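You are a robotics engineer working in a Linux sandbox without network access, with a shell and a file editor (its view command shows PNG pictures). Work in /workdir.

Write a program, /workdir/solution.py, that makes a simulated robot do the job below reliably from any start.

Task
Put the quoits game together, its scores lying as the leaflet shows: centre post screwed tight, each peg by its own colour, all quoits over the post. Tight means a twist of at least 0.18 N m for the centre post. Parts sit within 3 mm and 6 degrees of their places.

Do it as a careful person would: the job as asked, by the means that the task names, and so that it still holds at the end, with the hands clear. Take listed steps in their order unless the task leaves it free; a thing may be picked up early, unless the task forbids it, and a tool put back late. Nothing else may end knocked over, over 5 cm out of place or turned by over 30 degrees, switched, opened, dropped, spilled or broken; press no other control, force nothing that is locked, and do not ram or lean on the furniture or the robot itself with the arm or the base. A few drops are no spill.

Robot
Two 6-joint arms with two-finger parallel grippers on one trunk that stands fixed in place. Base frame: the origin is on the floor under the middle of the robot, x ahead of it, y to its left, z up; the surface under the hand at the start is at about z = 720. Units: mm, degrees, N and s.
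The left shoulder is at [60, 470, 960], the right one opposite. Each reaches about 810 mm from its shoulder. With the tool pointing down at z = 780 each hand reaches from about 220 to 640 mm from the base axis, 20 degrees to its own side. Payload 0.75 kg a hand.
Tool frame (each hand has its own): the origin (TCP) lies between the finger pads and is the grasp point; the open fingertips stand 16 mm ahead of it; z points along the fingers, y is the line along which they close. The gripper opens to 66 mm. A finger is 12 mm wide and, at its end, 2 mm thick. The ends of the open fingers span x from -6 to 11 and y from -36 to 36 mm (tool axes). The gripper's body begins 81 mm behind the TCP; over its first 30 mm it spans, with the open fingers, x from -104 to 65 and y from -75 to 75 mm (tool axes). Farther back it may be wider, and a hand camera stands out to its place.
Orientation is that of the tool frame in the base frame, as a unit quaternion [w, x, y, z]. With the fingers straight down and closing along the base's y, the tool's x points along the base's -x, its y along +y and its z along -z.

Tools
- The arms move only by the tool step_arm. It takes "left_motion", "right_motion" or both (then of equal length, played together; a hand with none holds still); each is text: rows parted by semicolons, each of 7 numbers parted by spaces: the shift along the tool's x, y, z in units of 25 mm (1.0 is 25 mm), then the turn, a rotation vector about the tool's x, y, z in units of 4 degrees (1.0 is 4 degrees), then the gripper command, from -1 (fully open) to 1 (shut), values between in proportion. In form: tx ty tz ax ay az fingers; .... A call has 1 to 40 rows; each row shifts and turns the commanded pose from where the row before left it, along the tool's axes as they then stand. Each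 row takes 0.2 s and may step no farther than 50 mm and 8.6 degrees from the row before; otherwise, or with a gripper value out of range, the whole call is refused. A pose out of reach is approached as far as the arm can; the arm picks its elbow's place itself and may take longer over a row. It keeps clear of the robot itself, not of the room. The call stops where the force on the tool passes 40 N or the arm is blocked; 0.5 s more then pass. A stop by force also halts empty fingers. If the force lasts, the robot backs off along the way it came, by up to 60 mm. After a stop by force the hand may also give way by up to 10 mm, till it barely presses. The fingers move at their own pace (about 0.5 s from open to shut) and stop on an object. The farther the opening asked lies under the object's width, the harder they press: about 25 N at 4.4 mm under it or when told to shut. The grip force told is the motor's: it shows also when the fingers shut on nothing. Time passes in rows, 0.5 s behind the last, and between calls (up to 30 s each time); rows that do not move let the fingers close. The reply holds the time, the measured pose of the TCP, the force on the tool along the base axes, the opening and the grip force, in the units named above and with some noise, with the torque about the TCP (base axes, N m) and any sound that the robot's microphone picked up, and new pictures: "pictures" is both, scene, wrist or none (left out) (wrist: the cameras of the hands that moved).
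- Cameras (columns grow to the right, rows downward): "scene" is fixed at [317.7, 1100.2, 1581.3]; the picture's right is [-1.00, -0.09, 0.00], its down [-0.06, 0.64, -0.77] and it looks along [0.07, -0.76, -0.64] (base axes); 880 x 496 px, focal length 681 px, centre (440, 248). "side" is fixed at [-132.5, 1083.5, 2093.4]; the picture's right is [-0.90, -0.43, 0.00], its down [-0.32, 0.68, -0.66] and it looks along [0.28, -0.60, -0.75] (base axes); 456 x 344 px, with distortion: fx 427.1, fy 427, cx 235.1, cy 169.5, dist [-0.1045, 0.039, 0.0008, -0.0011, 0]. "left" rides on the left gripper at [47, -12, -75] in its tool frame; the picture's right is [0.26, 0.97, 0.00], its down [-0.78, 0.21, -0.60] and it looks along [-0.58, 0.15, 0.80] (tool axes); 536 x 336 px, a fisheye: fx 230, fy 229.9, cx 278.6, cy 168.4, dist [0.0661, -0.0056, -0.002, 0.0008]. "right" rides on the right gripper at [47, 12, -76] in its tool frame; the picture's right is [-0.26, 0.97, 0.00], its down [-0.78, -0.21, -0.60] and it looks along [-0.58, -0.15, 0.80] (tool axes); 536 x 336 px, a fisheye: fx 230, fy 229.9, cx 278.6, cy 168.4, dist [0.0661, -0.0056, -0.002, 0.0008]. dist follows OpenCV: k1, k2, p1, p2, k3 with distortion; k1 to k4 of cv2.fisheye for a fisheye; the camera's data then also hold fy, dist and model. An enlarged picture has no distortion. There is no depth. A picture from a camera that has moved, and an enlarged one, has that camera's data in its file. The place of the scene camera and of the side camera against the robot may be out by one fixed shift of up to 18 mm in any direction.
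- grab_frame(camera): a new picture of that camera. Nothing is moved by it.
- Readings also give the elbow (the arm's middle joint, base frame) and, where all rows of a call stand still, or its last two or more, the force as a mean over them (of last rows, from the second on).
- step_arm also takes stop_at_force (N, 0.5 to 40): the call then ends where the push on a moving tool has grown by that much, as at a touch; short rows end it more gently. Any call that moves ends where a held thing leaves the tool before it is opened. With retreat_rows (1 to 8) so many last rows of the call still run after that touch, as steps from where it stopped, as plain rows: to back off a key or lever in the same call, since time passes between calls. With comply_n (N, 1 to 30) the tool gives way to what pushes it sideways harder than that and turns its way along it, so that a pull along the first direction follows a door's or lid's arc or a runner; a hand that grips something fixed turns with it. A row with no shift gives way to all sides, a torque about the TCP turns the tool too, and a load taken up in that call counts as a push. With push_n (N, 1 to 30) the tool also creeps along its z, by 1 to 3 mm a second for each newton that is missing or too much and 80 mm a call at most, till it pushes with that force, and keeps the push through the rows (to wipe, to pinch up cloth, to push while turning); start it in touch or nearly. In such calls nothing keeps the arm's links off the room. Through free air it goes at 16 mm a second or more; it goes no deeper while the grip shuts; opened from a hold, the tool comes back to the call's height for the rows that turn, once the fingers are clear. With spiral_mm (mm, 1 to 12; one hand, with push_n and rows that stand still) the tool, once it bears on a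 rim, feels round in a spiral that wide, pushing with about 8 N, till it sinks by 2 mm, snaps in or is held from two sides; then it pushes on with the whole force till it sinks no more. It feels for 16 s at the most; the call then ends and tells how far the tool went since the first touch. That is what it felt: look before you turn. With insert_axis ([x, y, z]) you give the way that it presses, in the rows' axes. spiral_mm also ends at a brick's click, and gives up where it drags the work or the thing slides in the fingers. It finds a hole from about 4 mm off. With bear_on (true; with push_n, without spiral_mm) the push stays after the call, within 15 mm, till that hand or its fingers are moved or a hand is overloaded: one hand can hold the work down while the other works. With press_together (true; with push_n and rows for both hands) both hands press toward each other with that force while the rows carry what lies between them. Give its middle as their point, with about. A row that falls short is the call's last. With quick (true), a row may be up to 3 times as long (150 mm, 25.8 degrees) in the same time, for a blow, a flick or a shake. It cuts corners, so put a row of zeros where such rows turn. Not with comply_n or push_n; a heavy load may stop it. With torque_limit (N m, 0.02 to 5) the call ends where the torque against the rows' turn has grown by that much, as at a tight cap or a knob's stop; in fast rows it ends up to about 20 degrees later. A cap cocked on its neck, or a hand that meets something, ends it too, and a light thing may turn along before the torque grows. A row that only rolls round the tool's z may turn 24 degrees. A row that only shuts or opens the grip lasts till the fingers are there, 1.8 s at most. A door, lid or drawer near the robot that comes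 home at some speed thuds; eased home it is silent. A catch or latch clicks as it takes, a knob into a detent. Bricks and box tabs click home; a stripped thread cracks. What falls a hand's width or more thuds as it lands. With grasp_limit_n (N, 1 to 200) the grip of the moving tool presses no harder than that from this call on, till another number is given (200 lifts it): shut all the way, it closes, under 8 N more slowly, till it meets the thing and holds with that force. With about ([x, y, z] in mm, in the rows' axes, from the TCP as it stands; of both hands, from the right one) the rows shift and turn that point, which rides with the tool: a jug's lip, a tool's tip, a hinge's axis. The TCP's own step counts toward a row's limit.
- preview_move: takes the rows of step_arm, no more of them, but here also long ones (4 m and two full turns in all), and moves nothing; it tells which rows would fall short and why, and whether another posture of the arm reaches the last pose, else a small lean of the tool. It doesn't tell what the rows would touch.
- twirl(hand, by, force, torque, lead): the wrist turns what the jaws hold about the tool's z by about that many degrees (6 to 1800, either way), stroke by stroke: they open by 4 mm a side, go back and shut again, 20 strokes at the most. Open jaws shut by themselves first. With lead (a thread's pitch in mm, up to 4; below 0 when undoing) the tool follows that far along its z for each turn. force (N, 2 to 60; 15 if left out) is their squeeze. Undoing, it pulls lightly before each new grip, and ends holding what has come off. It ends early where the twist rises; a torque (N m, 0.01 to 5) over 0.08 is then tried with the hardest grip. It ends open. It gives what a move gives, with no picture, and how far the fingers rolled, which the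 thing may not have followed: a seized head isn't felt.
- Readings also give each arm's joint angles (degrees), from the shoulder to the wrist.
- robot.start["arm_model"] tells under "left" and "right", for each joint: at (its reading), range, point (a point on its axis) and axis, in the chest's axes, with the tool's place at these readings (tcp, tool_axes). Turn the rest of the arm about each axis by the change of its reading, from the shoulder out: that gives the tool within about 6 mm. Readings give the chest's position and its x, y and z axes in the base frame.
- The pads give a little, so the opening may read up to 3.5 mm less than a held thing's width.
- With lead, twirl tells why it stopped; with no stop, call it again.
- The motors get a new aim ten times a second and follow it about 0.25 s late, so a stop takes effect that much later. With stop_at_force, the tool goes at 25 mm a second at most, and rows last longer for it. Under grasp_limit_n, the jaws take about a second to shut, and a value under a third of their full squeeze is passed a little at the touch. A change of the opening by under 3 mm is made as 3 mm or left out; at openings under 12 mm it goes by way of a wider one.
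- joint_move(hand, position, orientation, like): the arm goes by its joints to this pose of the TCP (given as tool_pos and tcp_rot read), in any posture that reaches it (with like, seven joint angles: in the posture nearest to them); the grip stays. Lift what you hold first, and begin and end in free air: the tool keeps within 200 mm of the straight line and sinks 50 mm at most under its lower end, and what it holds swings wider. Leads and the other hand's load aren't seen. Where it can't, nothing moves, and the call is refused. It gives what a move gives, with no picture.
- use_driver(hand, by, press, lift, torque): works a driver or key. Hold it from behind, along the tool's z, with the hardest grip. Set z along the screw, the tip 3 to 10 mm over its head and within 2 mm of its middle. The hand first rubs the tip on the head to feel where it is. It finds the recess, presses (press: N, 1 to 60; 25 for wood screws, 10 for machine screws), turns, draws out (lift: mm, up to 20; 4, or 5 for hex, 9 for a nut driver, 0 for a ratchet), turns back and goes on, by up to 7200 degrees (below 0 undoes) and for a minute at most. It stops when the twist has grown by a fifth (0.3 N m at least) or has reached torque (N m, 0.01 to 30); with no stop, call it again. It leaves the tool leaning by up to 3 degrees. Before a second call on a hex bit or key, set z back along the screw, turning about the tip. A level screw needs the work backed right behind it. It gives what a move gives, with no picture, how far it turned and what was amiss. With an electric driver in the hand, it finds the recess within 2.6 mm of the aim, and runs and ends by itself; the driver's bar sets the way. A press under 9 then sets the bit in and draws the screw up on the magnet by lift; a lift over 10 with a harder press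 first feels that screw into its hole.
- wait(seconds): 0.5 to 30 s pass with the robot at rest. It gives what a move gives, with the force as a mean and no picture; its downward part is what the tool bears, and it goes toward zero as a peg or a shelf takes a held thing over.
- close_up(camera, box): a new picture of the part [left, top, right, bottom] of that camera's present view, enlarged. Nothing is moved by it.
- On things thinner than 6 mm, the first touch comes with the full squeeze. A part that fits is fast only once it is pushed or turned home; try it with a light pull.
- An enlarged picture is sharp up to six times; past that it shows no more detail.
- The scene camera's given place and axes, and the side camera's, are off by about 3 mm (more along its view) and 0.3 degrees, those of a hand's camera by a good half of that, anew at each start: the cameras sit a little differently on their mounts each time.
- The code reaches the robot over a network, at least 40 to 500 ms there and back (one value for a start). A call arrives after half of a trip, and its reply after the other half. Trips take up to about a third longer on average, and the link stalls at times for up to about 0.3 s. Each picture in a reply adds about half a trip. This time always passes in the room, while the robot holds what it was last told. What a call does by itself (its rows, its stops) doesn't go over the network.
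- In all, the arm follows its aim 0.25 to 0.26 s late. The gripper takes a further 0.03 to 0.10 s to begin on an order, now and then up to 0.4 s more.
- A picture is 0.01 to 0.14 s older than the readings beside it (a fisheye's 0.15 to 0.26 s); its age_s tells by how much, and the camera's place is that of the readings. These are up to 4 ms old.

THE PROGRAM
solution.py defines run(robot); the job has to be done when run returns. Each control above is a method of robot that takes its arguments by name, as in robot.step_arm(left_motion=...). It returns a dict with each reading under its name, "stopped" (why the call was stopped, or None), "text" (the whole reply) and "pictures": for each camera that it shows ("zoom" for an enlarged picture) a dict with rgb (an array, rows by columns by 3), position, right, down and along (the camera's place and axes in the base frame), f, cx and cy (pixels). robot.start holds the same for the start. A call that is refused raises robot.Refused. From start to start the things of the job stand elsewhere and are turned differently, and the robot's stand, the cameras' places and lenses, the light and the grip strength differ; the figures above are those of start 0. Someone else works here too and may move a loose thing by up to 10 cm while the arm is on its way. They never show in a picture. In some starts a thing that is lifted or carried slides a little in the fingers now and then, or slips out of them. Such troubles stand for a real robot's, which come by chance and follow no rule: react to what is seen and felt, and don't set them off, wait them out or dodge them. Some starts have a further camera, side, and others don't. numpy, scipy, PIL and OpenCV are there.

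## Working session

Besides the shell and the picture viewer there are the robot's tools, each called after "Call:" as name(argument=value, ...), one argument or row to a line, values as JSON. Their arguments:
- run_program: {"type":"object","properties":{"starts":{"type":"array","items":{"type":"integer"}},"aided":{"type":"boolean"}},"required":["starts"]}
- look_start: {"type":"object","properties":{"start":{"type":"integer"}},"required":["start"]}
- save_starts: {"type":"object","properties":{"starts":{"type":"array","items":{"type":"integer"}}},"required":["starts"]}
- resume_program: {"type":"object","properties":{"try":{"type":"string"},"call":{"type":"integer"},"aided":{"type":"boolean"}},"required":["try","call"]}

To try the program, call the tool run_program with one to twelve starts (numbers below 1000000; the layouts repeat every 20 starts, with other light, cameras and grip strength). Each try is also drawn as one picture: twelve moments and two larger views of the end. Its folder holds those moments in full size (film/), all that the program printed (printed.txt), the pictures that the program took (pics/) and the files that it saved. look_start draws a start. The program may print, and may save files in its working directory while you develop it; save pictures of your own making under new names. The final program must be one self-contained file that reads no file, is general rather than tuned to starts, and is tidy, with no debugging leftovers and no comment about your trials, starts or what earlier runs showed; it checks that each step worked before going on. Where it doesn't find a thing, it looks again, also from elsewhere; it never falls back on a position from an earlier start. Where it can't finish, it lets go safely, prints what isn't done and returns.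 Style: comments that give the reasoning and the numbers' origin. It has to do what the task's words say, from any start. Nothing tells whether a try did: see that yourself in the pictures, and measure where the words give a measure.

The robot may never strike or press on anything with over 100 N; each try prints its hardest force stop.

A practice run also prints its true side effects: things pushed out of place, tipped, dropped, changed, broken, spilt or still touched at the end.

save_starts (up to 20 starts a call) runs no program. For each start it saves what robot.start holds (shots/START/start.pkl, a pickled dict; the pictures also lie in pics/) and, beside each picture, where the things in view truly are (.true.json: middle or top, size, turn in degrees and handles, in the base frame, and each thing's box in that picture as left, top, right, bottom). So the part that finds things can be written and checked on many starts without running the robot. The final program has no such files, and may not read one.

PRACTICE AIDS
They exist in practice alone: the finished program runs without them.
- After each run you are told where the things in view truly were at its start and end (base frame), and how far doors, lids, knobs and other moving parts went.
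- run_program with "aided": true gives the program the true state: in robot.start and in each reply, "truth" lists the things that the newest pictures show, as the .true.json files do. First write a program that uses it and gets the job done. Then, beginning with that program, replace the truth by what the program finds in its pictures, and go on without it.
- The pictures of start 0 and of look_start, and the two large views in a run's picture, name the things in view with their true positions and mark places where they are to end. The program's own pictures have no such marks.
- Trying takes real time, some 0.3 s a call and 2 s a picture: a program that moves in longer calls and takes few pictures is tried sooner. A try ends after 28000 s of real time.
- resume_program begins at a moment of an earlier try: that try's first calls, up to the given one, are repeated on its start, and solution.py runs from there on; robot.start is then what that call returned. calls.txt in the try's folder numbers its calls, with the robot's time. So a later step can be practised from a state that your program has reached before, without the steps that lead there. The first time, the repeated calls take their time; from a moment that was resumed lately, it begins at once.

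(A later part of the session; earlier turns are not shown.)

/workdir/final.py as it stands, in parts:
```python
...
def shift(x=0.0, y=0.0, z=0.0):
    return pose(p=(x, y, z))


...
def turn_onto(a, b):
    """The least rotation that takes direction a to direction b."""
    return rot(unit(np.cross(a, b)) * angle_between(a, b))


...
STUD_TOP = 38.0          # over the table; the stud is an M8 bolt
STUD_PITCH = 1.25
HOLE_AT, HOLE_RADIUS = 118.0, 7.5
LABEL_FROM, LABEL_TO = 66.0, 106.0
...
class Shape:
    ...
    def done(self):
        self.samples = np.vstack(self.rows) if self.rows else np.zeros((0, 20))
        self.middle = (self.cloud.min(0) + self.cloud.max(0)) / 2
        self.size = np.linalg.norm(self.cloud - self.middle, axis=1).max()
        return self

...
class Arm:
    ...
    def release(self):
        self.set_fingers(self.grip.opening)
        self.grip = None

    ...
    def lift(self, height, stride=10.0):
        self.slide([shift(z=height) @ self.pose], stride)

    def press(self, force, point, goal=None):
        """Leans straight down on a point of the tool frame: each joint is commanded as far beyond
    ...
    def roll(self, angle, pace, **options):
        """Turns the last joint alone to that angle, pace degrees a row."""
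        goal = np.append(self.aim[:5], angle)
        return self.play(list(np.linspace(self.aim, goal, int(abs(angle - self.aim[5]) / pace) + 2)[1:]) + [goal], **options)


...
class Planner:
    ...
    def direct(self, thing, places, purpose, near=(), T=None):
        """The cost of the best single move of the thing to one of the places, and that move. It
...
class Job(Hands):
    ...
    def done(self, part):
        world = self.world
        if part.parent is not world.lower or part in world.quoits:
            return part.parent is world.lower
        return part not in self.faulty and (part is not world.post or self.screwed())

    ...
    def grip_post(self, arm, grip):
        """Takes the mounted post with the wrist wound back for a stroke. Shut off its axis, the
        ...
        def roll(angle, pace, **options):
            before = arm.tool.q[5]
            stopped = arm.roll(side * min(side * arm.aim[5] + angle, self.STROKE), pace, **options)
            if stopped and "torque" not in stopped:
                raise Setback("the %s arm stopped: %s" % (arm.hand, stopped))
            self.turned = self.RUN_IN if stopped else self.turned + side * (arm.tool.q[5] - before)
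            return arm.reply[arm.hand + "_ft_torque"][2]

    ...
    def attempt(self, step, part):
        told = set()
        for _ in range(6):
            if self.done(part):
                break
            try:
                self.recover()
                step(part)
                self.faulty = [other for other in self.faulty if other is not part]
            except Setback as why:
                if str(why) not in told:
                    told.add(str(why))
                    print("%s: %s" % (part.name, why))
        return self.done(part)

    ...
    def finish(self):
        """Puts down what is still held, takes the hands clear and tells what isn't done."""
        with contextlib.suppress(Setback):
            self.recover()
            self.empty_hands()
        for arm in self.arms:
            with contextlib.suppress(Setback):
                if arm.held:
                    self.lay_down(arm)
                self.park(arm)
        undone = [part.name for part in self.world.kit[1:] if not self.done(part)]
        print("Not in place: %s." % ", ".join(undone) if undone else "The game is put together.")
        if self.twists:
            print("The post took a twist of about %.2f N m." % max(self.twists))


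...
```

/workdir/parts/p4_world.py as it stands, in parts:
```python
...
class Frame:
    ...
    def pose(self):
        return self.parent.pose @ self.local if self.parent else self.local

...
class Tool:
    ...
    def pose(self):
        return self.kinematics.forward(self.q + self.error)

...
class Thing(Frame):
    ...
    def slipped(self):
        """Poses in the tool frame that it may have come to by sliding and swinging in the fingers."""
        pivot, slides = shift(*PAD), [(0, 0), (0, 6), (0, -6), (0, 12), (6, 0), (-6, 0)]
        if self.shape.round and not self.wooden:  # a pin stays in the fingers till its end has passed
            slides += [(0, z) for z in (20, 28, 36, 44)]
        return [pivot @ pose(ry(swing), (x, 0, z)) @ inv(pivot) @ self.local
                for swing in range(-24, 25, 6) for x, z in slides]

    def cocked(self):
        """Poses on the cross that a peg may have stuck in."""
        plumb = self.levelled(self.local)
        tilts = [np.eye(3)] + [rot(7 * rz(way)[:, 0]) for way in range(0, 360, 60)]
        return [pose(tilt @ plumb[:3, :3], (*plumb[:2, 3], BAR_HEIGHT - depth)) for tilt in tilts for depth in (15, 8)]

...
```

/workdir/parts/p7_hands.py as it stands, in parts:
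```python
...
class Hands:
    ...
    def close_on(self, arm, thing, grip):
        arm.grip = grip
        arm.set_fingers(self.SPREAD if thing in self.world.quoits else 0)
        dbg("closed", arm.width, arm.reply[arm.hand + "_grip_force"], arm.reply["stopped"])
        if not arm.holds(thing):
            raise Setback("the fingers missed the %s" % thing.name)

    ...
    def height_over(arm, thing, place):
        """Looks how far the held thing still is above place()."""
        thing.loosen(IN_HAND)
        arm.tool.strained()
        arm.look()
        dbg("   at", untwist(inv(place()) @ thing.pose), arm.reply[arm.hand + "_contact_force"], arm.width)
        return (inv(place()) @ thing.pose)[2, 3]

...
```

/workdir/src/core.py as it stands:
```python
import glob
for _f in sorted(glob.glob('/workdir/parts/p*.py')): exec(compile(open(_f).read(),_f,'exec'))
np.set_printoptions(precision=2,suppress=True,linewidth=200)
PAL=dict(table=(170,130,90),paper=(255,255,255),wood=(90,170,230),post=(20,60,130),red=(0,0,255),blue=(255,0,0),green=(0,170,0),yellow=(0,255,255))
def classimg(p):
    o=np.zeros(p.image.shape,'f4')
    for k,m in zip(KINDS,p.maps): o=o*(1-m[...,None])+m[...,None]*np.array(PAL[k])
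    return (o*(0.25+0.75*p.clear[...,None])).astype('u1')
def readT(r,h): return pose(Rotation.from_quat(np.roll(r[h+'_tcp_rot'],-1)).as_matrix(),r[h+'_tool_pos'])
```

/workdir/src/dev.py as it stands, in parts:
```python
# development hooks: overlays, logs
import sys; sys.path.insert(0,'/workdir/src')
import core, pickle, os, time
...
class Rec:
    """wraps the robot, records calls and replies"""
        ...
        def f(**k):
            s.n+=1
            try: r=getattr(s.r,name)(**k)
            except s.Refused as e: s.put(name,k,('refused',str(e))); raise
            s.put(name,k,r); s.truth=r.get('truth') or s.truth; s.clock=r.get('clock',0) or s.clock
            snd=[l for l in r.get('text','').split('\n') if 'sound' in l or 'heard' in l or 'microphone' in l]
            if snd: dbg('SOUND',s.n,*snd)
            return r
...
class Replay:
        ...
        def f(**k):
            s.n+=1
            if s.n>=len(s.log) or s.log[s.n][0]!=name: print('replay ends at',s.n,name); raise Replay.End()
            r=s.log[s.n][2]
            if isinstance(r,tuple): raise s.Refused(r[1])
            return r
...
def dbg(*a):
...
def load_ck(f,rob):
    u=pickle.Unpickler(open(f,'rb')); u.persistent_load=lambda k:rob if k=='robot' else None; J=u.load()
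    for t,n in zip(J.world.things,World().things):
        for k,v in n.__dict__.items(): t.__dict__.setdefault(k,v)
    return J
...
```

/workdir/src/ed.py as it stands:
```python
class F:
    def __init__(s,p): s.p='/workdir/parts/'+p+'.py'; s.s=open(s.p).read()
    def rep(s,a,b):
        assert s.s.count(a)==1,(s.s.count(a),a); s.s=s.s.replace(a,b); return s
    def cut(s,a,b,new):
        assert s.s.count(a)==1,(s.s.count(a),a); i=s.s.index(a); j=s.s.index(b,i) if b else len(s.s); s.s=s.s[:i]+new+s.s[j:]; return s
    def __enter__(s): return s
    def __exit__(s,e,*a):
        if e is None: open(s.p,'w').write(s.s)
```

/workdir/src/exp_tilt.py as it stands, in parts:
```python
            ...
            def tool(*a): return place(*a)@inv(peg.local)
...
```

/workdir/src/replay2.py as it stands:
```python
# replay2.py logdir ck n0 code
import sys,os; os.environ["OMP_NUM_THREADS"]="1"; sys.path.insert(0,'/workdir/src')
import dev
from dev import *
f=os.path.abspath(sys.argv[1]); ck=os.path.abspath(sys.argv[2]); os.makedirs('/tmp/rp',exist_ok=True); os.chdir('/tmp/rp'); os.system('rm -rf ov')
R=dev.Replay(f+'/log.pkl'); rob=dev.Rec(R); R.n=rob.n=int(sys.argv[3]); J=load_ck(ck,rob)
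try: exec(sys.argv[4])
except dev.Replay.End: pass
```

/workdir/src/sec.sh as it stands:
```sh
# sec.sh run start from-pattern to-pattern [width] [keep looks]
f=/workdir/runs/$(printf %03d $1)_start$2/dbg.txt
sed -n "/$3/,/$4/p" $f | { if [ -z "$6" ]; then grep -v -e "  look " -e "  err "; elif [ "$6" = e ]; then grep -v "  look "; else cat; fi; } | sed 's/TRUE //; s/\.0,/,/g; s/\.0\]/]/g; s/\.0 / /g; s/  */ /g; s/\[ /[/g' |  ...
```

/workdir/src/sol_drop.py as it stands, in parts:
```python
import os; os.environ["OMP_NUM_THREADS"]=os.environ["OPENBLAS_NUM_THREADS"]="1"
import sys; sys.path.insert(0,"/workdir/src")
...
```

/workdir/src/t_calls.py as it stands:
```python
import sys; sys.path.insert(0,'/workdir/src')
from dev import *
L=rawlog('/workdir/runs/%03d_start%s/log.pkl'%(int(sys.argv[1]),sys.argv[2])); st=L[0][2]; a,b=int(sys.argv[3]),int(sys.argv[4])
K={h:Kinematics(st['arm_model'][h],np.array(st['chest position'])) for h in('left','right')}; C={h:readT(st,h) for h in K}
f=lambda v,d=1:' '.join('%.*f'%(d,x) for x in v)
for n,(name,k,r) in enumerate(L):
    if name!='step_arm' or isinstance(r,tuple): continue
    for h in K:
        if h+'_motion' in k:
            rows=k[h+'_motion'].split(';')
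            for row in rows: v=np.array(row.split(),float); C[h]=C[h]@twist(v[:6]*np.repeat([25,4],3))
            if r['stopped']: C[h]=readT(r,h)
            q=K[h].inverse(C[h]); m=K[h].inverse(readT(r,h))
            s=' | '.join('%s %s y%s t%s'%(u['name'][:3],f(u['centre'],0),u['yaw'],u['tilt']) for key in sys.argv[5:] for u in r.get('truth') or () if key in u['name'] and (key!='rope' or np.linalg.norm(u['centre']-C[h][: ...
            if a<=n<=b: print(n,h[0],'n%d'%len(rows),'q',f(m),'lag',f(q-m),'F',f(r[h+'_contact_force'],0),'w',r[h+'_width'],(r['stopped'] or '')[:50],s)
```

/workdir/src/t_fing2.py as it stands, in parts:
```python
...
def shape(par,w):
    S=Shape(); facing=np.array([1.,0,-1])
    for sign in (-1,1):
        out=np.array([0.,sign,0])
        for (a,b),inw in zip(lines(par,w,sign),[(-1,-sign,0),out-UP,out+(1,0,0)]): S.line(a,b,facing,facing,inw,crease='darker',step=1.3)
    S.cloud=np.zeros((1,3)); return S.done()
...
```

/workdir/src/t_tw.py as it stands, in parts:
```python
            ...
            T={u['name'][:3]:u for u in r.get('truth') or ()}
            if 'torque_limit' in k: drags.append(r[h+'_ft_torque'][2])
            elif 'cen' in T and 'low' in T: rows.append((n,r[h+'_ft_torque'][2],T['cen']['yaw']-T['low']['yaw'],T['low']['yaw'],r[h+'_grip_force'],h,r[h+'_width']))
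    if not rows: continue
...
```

```bash
cd /workdir && cat > solution.py <<'E'
import os; os.environ["OMP_NUM_THREADS"]=os.environ["OPENBLAS_NUM_THREADS"]="1"
import sys; sys.path.insert(0,"/workdir/src")
from dev import *
cv2.setNumThreads(1)
def run(robot):
    rob=Rec(robot); J=load_ck('/workdir/runs/037_start48/ck_318.pkl',rob); W=J.world; post=W.post
    mv=J.planner.direct(post,[post.pose],'screw',[W.lower,W.upper])[1]; arm=mv.arm; h=arm.hand; side=arm.kinematics.side
    def st():
        T={u['name'][:3]:u for u in rob.truth}
        return '%.0f(%.0f)'%(T['cen']['yaw']-T['low']['yaw'],T['low']['yaw']) if 'cen' in T and 'low' in T else '?'
    def grip(height):
        t=mv.grip.tool.copy(); t[2,3]=height
        arm.lift(50); J.grip_post(arm,mv.grip._replace(tool=t,opening=60))
    def steps(name,n,a,pace):
        o=[];fz=[]
        for i in range(n):
            arm.roll(arm.aim[5]+side*a,pace); o.append('%.0f'%(100*arm.reply[h+'_ft_torque'][2]-10)); fz.append(arm.reply[h+'_contact_force'][2])
        dbg('EXP',name,' '.join(o),'mean %.1f'%np.mean([float(x) for x in o[2:]]),'fz',fz[0],fz[-1],'w',arm.width,arm.reply[h+'_grip_force'],st())
    def off(): arm.press(0,(0,0,0)); arm.release()
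    dbg('EXP start',st())
    grip(72); arm.release(); steps('free',6,3,2); J.close_on(arm,post,mv.grip._replace(opening=60))
    arm.press(15,(0,0,0)); steps('base',17,3,2); arm.press(0,(0,0,0)); steps('nopress',17,3,2); off()
    for z in (52,85,95):
        grip(z); arm.press(12,(0,0,0)); steps('h%d'%z,17,3,2); off()
    grip(72); arm.press(12,(0,0,0)); steps('fast',9,25,7); off()
    grip(72)
    arm.release(); arm.roll(0,20)
    r=rob.twirl(hand=h,by=90,force=60,torque=0.4); dbg('EXP twirl',r['text'][:600].replace('\n',' '),st())
    dbg('END',rob.n,rob.clock)
E
```

```text
(no output)
```

Call:
resume_program(
  try="037_start48",
  call=318,
  aided=true,
)

```text
start 48: the program crashed; ended at 730 s after 58 calls; force stops 0; side effects: none; picture: runs/038_start48/film.png
truly, at the start (base frame, mm): lower cross bar middle [453.0, 261.0, 739.0], turned -88.0 degrees; upper cross bar middle [492.0, -28.0, 732.0], turned -9.0 degrees; red quoit peg middle [539.0, 345.0, 772.0], turned -96.0 degrees; blue quoit peg middle [549.0, 448.0, 772.0], turned -96.0 degrees; green quoit peg middle [534.0, 293.0, 772.0], turned -96.0 degrees; yellow quoit peg middle [544.0, 396.0, 772.0], turned -96.0 degrees; rope quoit middle [282.0, -295.0, 727.0], turned -99.0 degrees; rope quoit middle [378.0, -173.0, 727.0], turned -43.0 degrees; rope quoit middle [542.0, -243.0, 727.0], turned -48.0 degrees; centre post middle [338.0, 220.0, 733.0], turned -85.0 degrees; leaflet middle [783.0, 121.0, 853.0], turned -93.0 degrees
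truly, at the end (base frame, mm): lower cross bar middle [353.0, 101.0, 739.0], turned -75.0 degrees; upper cross bar middle [353.0, 101.0, 732.0], turned 15.0 degrees; red quoit peg middle [539.0, 345.0, 772.0], turned -96.0 degrees; blue quoit peg middle [549.0, 448.0, 772.0], turned -96.0 degrees; green quoit peg middle [534.0, 293.0, 772.0], turned -96.0 degrees; yellow quoit peg middle [544.0, 396.0, 772.0], turned -96.0 degrees; rope quoit middle [282.0, -295.0, 727.0], turned -99.0 degrees; rope quoit middle [378.0, -173.0, 727.0], turned -43.0 degrees; rope quoit middle [542.0, -243.0, 727.0], turned -48.0 degrees; centre post middle [353.0, 101.0, 795.0], turned -103.0 degrees; leaflet middle [783.0, 121.0, 853.0], turned -93.0 degrees
Traceback (most recent call last):
  File "solution.py", line 24, in run
    grip(z); arm.press(12,(0,0,0)); steps('h%d'%z,17,3,2); off()
    ~~~~^^^
  File "solution.py", line 13, in grip
    arm.lift(50); J.grip_post(arm,mv.grip._replace(tool=t,opening=60))
                  ~~~~~~~~~~~^^^^^^^^^^^^^^^^^^^^^^^^^^^^^^^^^^^^^^^^^
  File "/workdir/parts/p8_job.py", line 109, in grip_post
    self.reach_for(arm, goal, grip.opening, 45)
    ~~~~~~~~~~~~~~^^^^^^^^^^^^^^^^^^^^^^^^^^^^^
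  File "/workdir/parts/p7_hands.py", line 123, in reach_for
    self.line_up(arm, goal, opening, height, 1.3)
    ~~~~~~~~~~~~^^^^^^^^^^^^^^^^^^^^^^^^^^^^^^^^^
  File "/workdir/parts/p7_hands.py", line 120, in line_up
    arm.settle(lambda: shift(z=height) @ goal(), PAD, tolerance)
    ~~~~~~~~~~^^^^^^^^^^^^^^^^^^^^^^^^^^^^^^^^^^^^^^^^^^^^^^^^^^
  File "/workdir/parts/p5_arm.py", line 230, in settle
    T = goal()
  File "/workdir/parts/p7_hands.py", line 120, in <lambda>
    arm.settle(lambda: shift(z=height) @ goal(), PAD, tolerance)
                                         ~~~~^^
  File "/workdir/parts/p8_job.py", line 105, in goal
    q = arm.joints(pose(looking_down(0), top()[:3, 3]))
                                         ~~~^^
  File "/workdir/parts/p7_hands.py", line 101, in now
    raise Setback("the %s is not where it was" % frame.name)
core.Setback: the lower bar is not where it was
```

```bash
cd /workdir && grep EXP runs/038_start48/dbg.txt
```

```text
EXP start -28(-48)
EXP free -7 -7 2 -8 -7 -5 mean -4.5 fz 0.4 0.7 w 59.5 0.1 -28(-48)
EXP base 1 11 3 23 16 11 15 12 4 15 21 15 22 20 16 9 8 mean 14.0 fz 11.2 6.3 w 24.5 22.9 -28(-50)
EXP nopress 18 17 17 20 21 15 6 19 19 16 12 2 9 12 19 11 5 mean 13.5 fz 1.9 0.1 w 24.5 22.9 -28(-75)
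```

```bash
cd /workdir && sed -i "s/; arm.press(0,(0,0,0)); steps('nopress',17,3,2); off()/; off()/; s/steps('free',6,3,2)/steps('free',12,3,2)/" solution.py && grep -n "steps(" solution.py
```

```text
14:    def steps(name,n,a,pace):
21:    grip(72); arm.release(); steps('free',12,3,2); J.close_on(arm,post,mv.grip._replace(opening=60))
22:    arm.press(15,(0,0,0)); steps('base',17,3,2); off()
24:        grip(z); arm.press(12,(0,0,0)); steps('h%d'%z,17,3,2); off()
25:    grip(72); arm.press(12,(0,0,0)); steps('fast',9,25,7); off()
```

Call:
resume_program(
  try="037_start48",
  call=318,
  aided=true,
)

```text
start 48: the program crashed; ended at 893 s after 159 calls; force stops 0; side effects: none; picture: runs/039_start48/film.png
truly, at the start (base frame, mm): lower cross bar middle [453.0, 261.0, 739.0], turned -88.0 degrees; upper cross bar middle [492.0, -28.0, 732.0], turned -9.0 degrees; red quoit peg middle [539.0, 345.0, 772.0], turned -96.0 degrees; blue quoit peg middle [549.0, 448.0, 772.0], turned -96.0 degrees; green quoit peg middle [534.0, 293.0, 772.0], turned -96.0 degrees; yellow quoit peg middle [544.0, 396.0, 772.0], turned -96.0 degrees; rope quoit middle [282.0, -295.0, 727.0], turned -99.0 degrees; rope quoit middle [378.0, -173.0, 727.0], turned -43.0 degrees; rope quoit middle [542.0, -243.0, 727.0], turned -48.0 degrees; centre post middle [338.0, 220.0, 733.0], turned -85.0 degrees; leaflet middle [783.0, 121.0, 853.0], turned -93.0 degrees
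truly, at the end (base frame, mm): lower cross bar middle [346.0, 111.0, 739.0], turned -156.0 degrees; upper cross bar middle [346.0, 111.0, 732.0], turned -66.0 degrees; red quoit peg middle [539.0, 345.0, 772.0], turned -96.0 degrees; blue quoit peg middle [549.0, 448.0, 772.0], turned -96.0 degrees; green quoit peg middle [534.0, 293.0, 772.0], turned -96.0 degrees; yellow quoit peg middle [544.0, 396.0, 772.0], turned -96.0 degrees; rope quoit middle [282.0, -295.0, 727.0], turned -99.0 degrees; rope quoit middle [378.0, -173.0, 727.0], turned -43.0 degrees; rope quoit middle [542.0, -243.0, 727.0], turned -48.0 degrees; centre post middle [346.0, 111.0, 795.0], turned 173.0 degrees; leaflet middle [783.0, 121.0, 853.0], turned -93.0 degrees
Traceback (most recent call last):
  File "solution.py", line 26, in run
    grip(72)
    ~~~~^^^^
  File "solution.py", line 13, in grip
    arm.lift(50); J.grip_post(arm,mv.grip._replace(tool=t,opening=60))
                  ~~~~~~~~~~~^^^^^^^^^^^^^^^^^^^^^^^^^^^^^^^^^^^^^^^^^
  File "/workdir/parts/p8_job.py", line 109, in grip_post
    self.reach_for(arm, goal, grip.opening, 45)
    ~~~~~~~~~~~~~~^^^^^^^^^^^^^^^^^^^^^^^^^^^^^
  File "/workdir/parts/p7_hands.py", line 123, in reach_for
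    self.line_up(arm, goal, opening, height, 1.3)
    ~~~~~~~~~~~~^^^^^^^^^^^^^^^^^^^^^^^^^^^^^^^^^
  File "/workdir/parts/p7_hands.py", line 120, in line_up
    arm.settle(lambda: shift(z=height) @ goal(), PAD, tolerance)
    ~~~~~~~~~~^^^^^^^^^^^^^^^^^^^^^^^^^^^^^^^^^^^^^^^^^^^^^^^^^^
  File "/workdir/parts/p5_arm.py", line 230, in settle
    T = goal()
  File "/workdir/parts/p7_hands.py", line 120, in <lambda>
    arm.settle(lambda: shift(z=height) @ goal(), PAD, tolerance)
                                         ~~~~^^
  File "/workdir/parts/p8_job.py", line 105, in goal
    q = arm.joints(pose(looking_down(0), top()[:3, 3]))
                                         ~~~^^
  File "/workdir/parts/p7_hands.py", line 101, in now
    raise Setback("the %s is not where it was" % frame.name)
core.Setback: the lower bar is not where it was
```

```bash
cd /workdir && d=$(ls -d runs/*_start48 | tail -1); echo $d; grep EXP $d/dbg.txt
```

```text
runs/039_start48
EXP start -28(-48)
EXP free -3 -6 2 -8 -7 -8 -6 -4 -3 -5 -4 1 mean -4.2 fz 1.2 0.5 w 59.5 0.1 -28(-48)
EXP base 11 0 7 3 25 19 9 16 14 12 8 10 14 23 19 15 11 mean 13.7 fz 8.6 7.1 w 24.8 22.8 -28(-53)
EXP h52 3 12 14 8 15 11 12 7 13 21 20 23 19 16 14 9 7 mean 13.9 fz 9.1 4.2 w 24.5 22.8 -29(-54)
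EXP h85 -2 7 13 15 16 13 13 10 5 12 15 16 20 18 17 10 9 mean 13.5 fz 12.1 4.7 w 24.5 22.3 -29(-57)
EXP h95 8 12 9 14 18 21 15 15 11 1 8 16 21 18 16 15 12 mean 14.0 fz 9.2 4.3 w 24.8 23.3 -30(-59)
EXP fast 15 18 7 14 27 18 13 16 4 mean 14.1 fz 6.3 3.0 w 24.5 23.4 329(-156)
```

```bash
cd /workdir && cp src/sol_dev.py solution.py; echo == 59; sh src/sec.sh 37 59 "STEP upper" "STEP centre" 110 l | grep -v -e closed -e " err " | head -70; echo == 53;  sh src/sec.sh 37 53 "JOIN" "STEP centre" 110; echo == 42;  sh src/sec.sh 37 42 "TAKE upper" "STEP centre" 110; grep STEP runs/037_start53/dbg.txt | tail -6
```

```text
== 59
STEP upper bar call 18 clock 41.2
site True [350. 80. 718.07] 135.0
TAKE lower bar left 1.44 [33.5 0. 21. 180. -0. 0. ] [57.16 49.16 75.91 -0.16 55.05 -42.53]
 look 020l low:131/1.00 upp:125/1.00 rac:37/1.00
 look 022l low:134/1.00
 look 024l low:132/1.00
 look 026l low:128/0.99
 look 029l low:120/0.99
in hand [0.4 -0. 0.08 0.45 -0.28 -0.03] 43.4
SET DOWN lower bar [350. 80. 0.]
 look 031l low:67/0.27 cen:43/0.98 rac:77/0.98
 look 033l low:90/0.97 cen:32/0.75
 look 035l low:100/0.96 cen:38/0.79
 look 039l low:132/1.00 cen:48/0.94 rac:65/0.98
site False [347.68 80.34 718.78] 135.09
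TAKE upper bar left 9.76 [62.68 -0. 22.53 -171.19 -0. 55.62] [45.53 63.73 53.48 8.83 27.25 -13.26]
 look 042l upp:154/0.89
 look 044l upp:132/0.43!
SETBACK the upper bar is not where it was
STEP upper bar call 44 clock 99.4
SEEK upper bar 0
 look 047r upp:276/0.31! FOUND-upp[518. -15. 731.] red:25/1.00 gre:52/1.00 q2:95/1.00 rac:39/0.89
site False [347.76 80.04 718.64] 135.03
TAKE upper bar right 16.44 [-38.5 2.07 22.87 165. 0. -0. ] [41.55 67.93 38.2 -0.97 58.92 93.58]
 look 049r low:25/1.00 upp:136/1.00 q2:84/0.93
 look 051r upp:132/1.00
 look 054r upp:134/1.00
 look 056r upp:124/1.00
 look 059r upp:116/0.22GATE!
in hand [-0. 0. 0. 0. 0. 0.] 43.8
SET DOWN upper bar [420. -90. -0.21]
 look 061r low:79/0.80! upp:114/0.24GATE! q1:59/0.90
 look 063r low:68/1.00 upp:116/0.31GATE!
 look 068r low:75/1.00 upp:95/0.28GATE!
SETBACK the upper bar has shifted in the fingers
STEP upper bar call 68 clock 168.5
site False [347.14 80.27 718.27] 135.01
SET DOWN upper bar [420. -90. 0.]
 look 071r low:72/0.83 upp:114/0.19GATE! q1:60/0.90
 look 073r low:76/1.00 upp:107/0.21GATE!
 look 075r low:72/1.00 upp:80/0.28GATE!
SETBACK the upper bar has shifted in the fingers
STEP upper bar call 75 clock 186.9
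site False [347.07 80.37 718.11] 135.0
SET DOWN upper bar [420. -90. 0.]
 look 078r low:71/0.82 upp:113/0.24 q1:59/0.92
SETBACK the upper bar has shifted in the fingers
STEP upper bar call 78 clock 195.0
site False [347.13 80.49 718.11] 135.0
SET DOWN upper bar [390. -120. -0.]
 look 081r low:152/1.00 upp:117/0.95
 look 083r upp:117/0.96
 look 087r low:154/1.00 upp:137/0.97
TAKE upper bar right 2.79 [48.11 -0. 21.02 0. -168. -0. ] [39.9 56.34 61.93 8.05 71.15 36.43]
 look 090r low:116/1.00 upp:145/1.00 q1:29/0.97 q2:27/1.00 q3:56/0.98
 look 092r low:80/1.00 upp:132/1.00
 look 094r low:81/1.00 upp:133/1.00
 look 096r upp:126/1.00
 look 099r low:83/1.00 upp:114/1.00
in hand [0.28 0.08 0.04 -0.32 -0.19 0.26] 43.7
JOIN
 look 101r low:149/0.93 upp:99/0.37 cen:43/0.77
 look 103r low:151/0.91 upp:88/0.92
 look 108r low:142/0.92 upp:94/0.45
 look 110r low:131/0.93 upp:89/0.94
 at [-0.39 0.4 17.61 -0.2 0. -0.05] [0.5, 0.4, 1.2] 43.7
 look 112r low:110/0.99 upp:87/0.92
 at [0.17 -0.02 -0.85 -0.06 0.29 -0.05] [-5.3, -8.7, 3.8] 43.7
 look 115r low:175/0.94 upp:105/0.91 cen:36/0.97
seated upper bar [-0.07 -0.15 -0.85 0.11 0.18 -0.01] 0
== 53
JOIN
 at [-0.46 0.42 18.58 -0.02 0.15 -0.29] [0.4, -0.1, 0.6] 43.5
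 at [-0.53 -0.28 10.06 -0.12 0.98 0.2 ] [-7.4, -15, 13.2] 43.5
JOIN
 at [1.2 -0.14 17.22 -0.13 -0.36 0.11] [-2.7, -7.6, 0.5] 43.5
 at [-0.56 -0.26 10.16 -0.23 1.16 0.07] [-7.4, -15.9, 11.7] 43.5
JOIN
 at [1.76 0.55 15.47 0.1 -0.44 0.02] [-4.8, -9.6, 1.2] 43.5
 at [0.17 -0.19 -0.24 -0.18 0.59 -0.04] [-1.3, -2.9, 1.2] 43.5
seated upper bar [-0.07 -0.14 -0.33 -0.02 0.45 -0. ] 0
STEP centre post call 104 clock 236.1
== 42
TAKE upper bar left 4.64 [-64.11 -0. 21.02 -179.01 0. -18.82] [30.68 65.13 43.61 10.21 64.38 123.94]
closed 43.7 24.9 None
in hand [-0. 0.02 -0.12 -0.28 0.16 0.39] 43.7
JOIN
 at [2.44 -1.82 25.47 -0.52 -3.61 -0.15] [-2.8, 2.3, 7.2] 43.7
JOIN
 at [-0.08 0.83 18.26 0.15 -0.14 -0.02] [0.4, 0.4, 0.8] 43.7
 at [0.65 0.12 11.61 -0.38 -4.88 0.09] [-10.4, 10.8, 22.2] 43.7
JOIN
 at [-0.92 0.88 17.05 -0.04 0.12 -0.08] [-2.2, 2.7, 0.5] 43.7
 at [-0.06 0.49 -0.71 0.13 0.12 0.14] [-4.7, 6.7, 7.6] 43.7
seated upper bar [0.14 0.19 -0.36 -0.03 0.02 0.17] 0
STEP centre post call 74 clock 162.5
STEP yellow peg call 383 clock 843.3
STEP quoit 1 call 443 clock 970.7
STEP quoit 3 call 466 clock 1028.6
STEP quoit 2 call 490 clock 1086.7
STEP green peg call 520 clock 1154.9
STEP yellow peg call 546 clock 1209.9
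```

```bash
cd /workdir && python3 src/t_calls.py 37 59 55 80 upper | sed 's/q .*F/F/' | cut -c1-120; python3 -c "
import cv2,numpy as np
cv2.imwrite('/tmp/a.png',np.hstack([cv2.imread('/workdir/runs/037_start59/ov/%s.jpg'%n) for n in ('059r','063r')]))"; sh src/sec.sh 37 53 "STEP quoit 2" "END " 130 l | grep -e INSPECT -e STEP -e "peg \[" | grep -v "tilt [0-9]$" | head -24
```

```text
55 r n7 F -9 -7 3 w 54.1  upp 520 -17 732 y128 t0
57 r n4 F 6 5 5 w 44.5  upp 523 -15 735 y128 t9
58 r n7 F 12 10 -5 w 43.8  upp 521 -17 761 y124 t16
60 r n18 F 1 1 1 w 43.8  upp 421 -85 814 y176 t19
62 r n14 F -2 -3 2 w 43.7  upp 425 -88 752 y178 t15
64 r n13 F -6 -5 1 w 43.7  upp 419 -88 748 y179 t15
65 r n13 F -5 -4 0 w 43.7  upp 418 -88 747 y179 t15
66 r n13 F -7 -6 1 w 43.7  upp 421 -90 748 y179 t15
67 r n13 F -6 -5 2 w 43.7  upp 421 -89 749 y179 t15
69 r n4 F -6 -5 1 w 43.7  upp 421 -89 749 y179 t15
70 r n13 F 1 1 1 w 43.7  upp 426 -85 812 y178 t16
72 r n14 F -5 -4 1 w 43.7  upp 420 -89 749 y179 t15
74 r n13 F -4 -3 1 w 43.7  upp 422 -88 750 y178 t15
76 r n4 F -3 -3 1 w 43.7  upp 422 -88 750 y178 t15
77 r n13 F 1 -1 1 w 43.7  upp 426 -86 811 y178 t16
79 r n4 F 0 -0 0 w 43.7  upp 426 -86 811 y178 t16
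80 r n32 F 5 6 -5 w 43.7  upp 394 -122 801 y-1 t2
STEP quoit 2 call 490 clock 1086.7
INSPECT upper bar [0.42 -0.18 0.29 0.19 -0.07 -0.11] True 1
INSPECT centre post [0.29 0.5 -0.77 0.17 -0.05 -0. ] True 0
INSPECT red peg [-0.15 0.13 0.46 1.22 1.54 0. ] True 0
INSPECT blue peg [-0.09 -0.02 -0.58 1.36 0.75 -0. ] True 0
INSPECT green peg [0.27 0.22 3.95 0.13 0.33 -0. ] True 0
INSPECT yellow peg [1.77 1.29 -1.02 3.97 1.85 0. ] True 0
 red quoit peg [431, 26, 771] yaw -139 tilt 2 [727, 814]
 blue quoit peg [269, 196, 770] yaw -138 tilt 0 [727, 813]
 green quoit peg [264, 29, 770] yaw 130 tilt 0 [727, 813]
 yellow quoit peg [435, 192, 770] yaw 148 tilt 0 [727, 813]
STEP green peg call 520 clock 1154.9
seated green peg [-0.07 0.05 -2.65 0.37 -0.42 0. ] 0
INSPECT upper bar [0.32 -0.26 0.35 -0.28 -0.05 0.02] True 0
INSPECT centre post [0.2 0.25 -1.61 0.49 -0.1 -0. ] True 0
INSPECT red peg [-0.17 0.06 0.33 1.21 1.39 0. ] True 0
INSPECT blue peg [-0.14 -0.04 -0.51 1.11 0.74 -0. ] True 0
INSPECT green peg [-0.06 0.35 -1.37 -0.17 1.19 -0. ] True 0
INSPECT yellow peg [0.23 0.76 -3.1 5.24 2.4 -0.2 ] True 0
 red quoit peg [431, 26, 771] yaw -139 tilt 2 [727, 814]
 blue quoit peg [269, 196, 770] yaw -138 tilt 0 [727, 813]
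 green quoit peg [264, 29, 770] yaw 131 tilt 0 [727, 813]
 yellow quoit peg [435, 192, 770] yaw 148 tilt 0 [727, 813]
STEP yellow peg call 546 clock 1209.9
```

View /tmp/a.png

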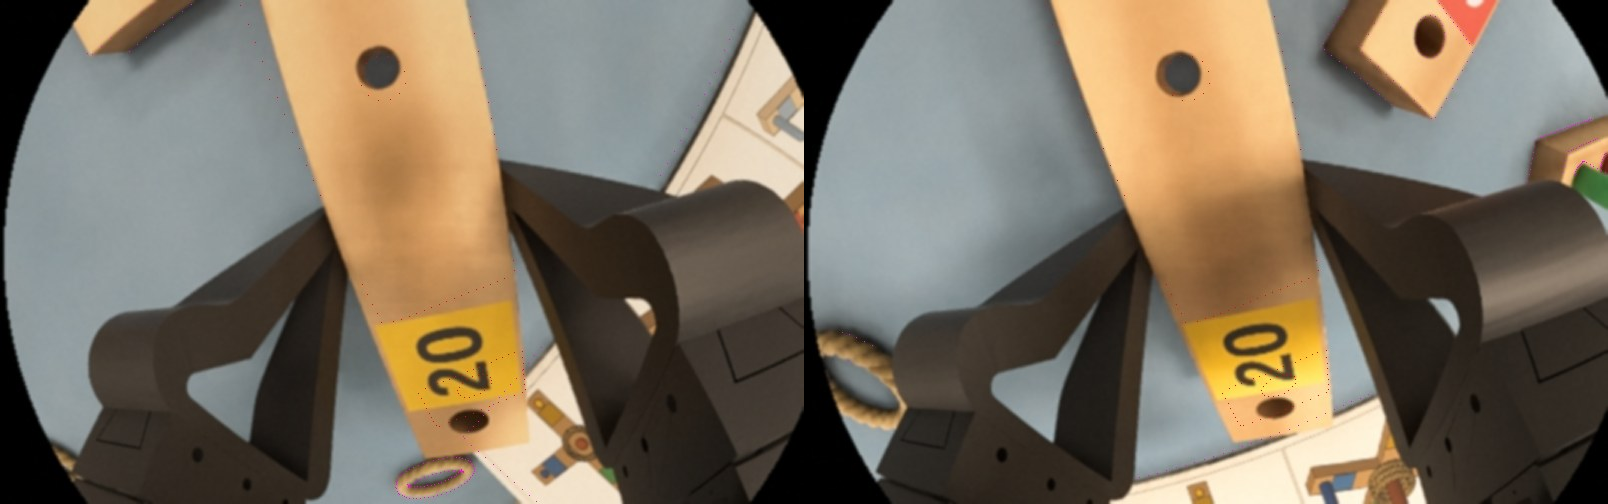

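```bash
cd /workdir && cat > /tmp/e1.py <<'E'
import sys; sys.path.insert(0,'/workdir/src')
from ed import F
with F('p4_world') as f:
    f.cut('''        pivot, slides = shift(*PAD)''','''    def cocked(''','''        pivot, local, slides = shift(*PAD), self.local, [(0, 0), (0, 6), (0, -6), (0, 12), (6, 0), (-6, 0)]
        if not self.shape.round:  # the fingers roll a bar square to them, even if they took it askew
            local = pivot @ pose(turn_onto(local[:3, 1], local[:3, 1] * (0, 1, 0))) @ inv(pivot) @ local
            local[1, 3] = 0
        elif not self.wooden:  # a pin stays in the fingers till its end has passed
            slides += [(0, z) for z in (20, 28, 36, 44)]
        return [pivot @ pose(ry(swing), (x, 0, z)) @ inv(pivot) @ local
                for swing in range(-24, 25, 6) for x, z in slides]

''')
with F('p2_shapes') as f: f.rep("STUD_PITCH = 1.25\n","")
with F('p8_job') as f:
    f.rep('''        told = set()
        for _ in range(6):''','''        told = set()
        for _ in range(8):''')
    f.cut('''        undone = [part.name''','''

def run(robot)''','''        undone = ["the %s is not in place" % part.name for part in self.world.kit[1:] if not self.done(part)]
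        if self.twists:
            print("The post took a twist of about %.2f N m." % max(self.twists))
            undone += ["the post may not be tight"] * bool(max(self.twists) < self.TIGHT)
        print("Not done: %s." % "; ".join(undone) if undone else "The game is put together.")
''')
E
python3 /tmp/e1.py; python3 src/replay2.py runs/037_start59 runs/037_start59/ck_044.pkl 44 "J.attempt(J.join_bars,J.world.upper)" >/dev/null; grep -v " err" /tmp/rp/dbg.txt | sed -n 9,16p | cut -c1-120; sh src/sec.sh 37 46 "STEP yellow" "TAMP" 120 | grep -v -e "quoit peg" -e push
```

```text
  look 056r upp:124/1.00
closed 44.5 33.2 None
  look 059r upp:61/0.35
in hand [  2.53  -1.76  -2.45 -13.53 -10.9   -0.14] 43.8
SET DOWN upper bar [420.   -90.    -0.16]
  look 061r low:59/0.98 upp:108/0.39 q1:59/0.92
  look 063r low:68/1.00 upp:119/0.40
STEP yellow peg call 370 clock 817.1
TAKE yellow peg left 1.78 [-0.27 -0.27 50.37 -61.68 148.9 10.88] [30.47 30.22 106.68 -29.68 41.68 97.65]
closed 18.5 33 None
in hand [-0.29 -0.08 0.69 -0.16 -0.28 0.06] 18.5
PLANT 12
 at [0.72 0.17 17.83 1.38 -1.66 -0.11] [-5, 6.2, 0.3] 18.4
PLANT -12
 at [-0.66 0.62 14.31 -0.08 1.17 0.4 ] [2.3, -3.5, 0.3] 18.5
 at [-1.11 -0.53 0.84 -1.14 0.75 0.63] [0.6, 0.5, 0.4] 18.4
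TAMP right [2.61 -0.37 102.71 12. 169.6 -1.05]
```

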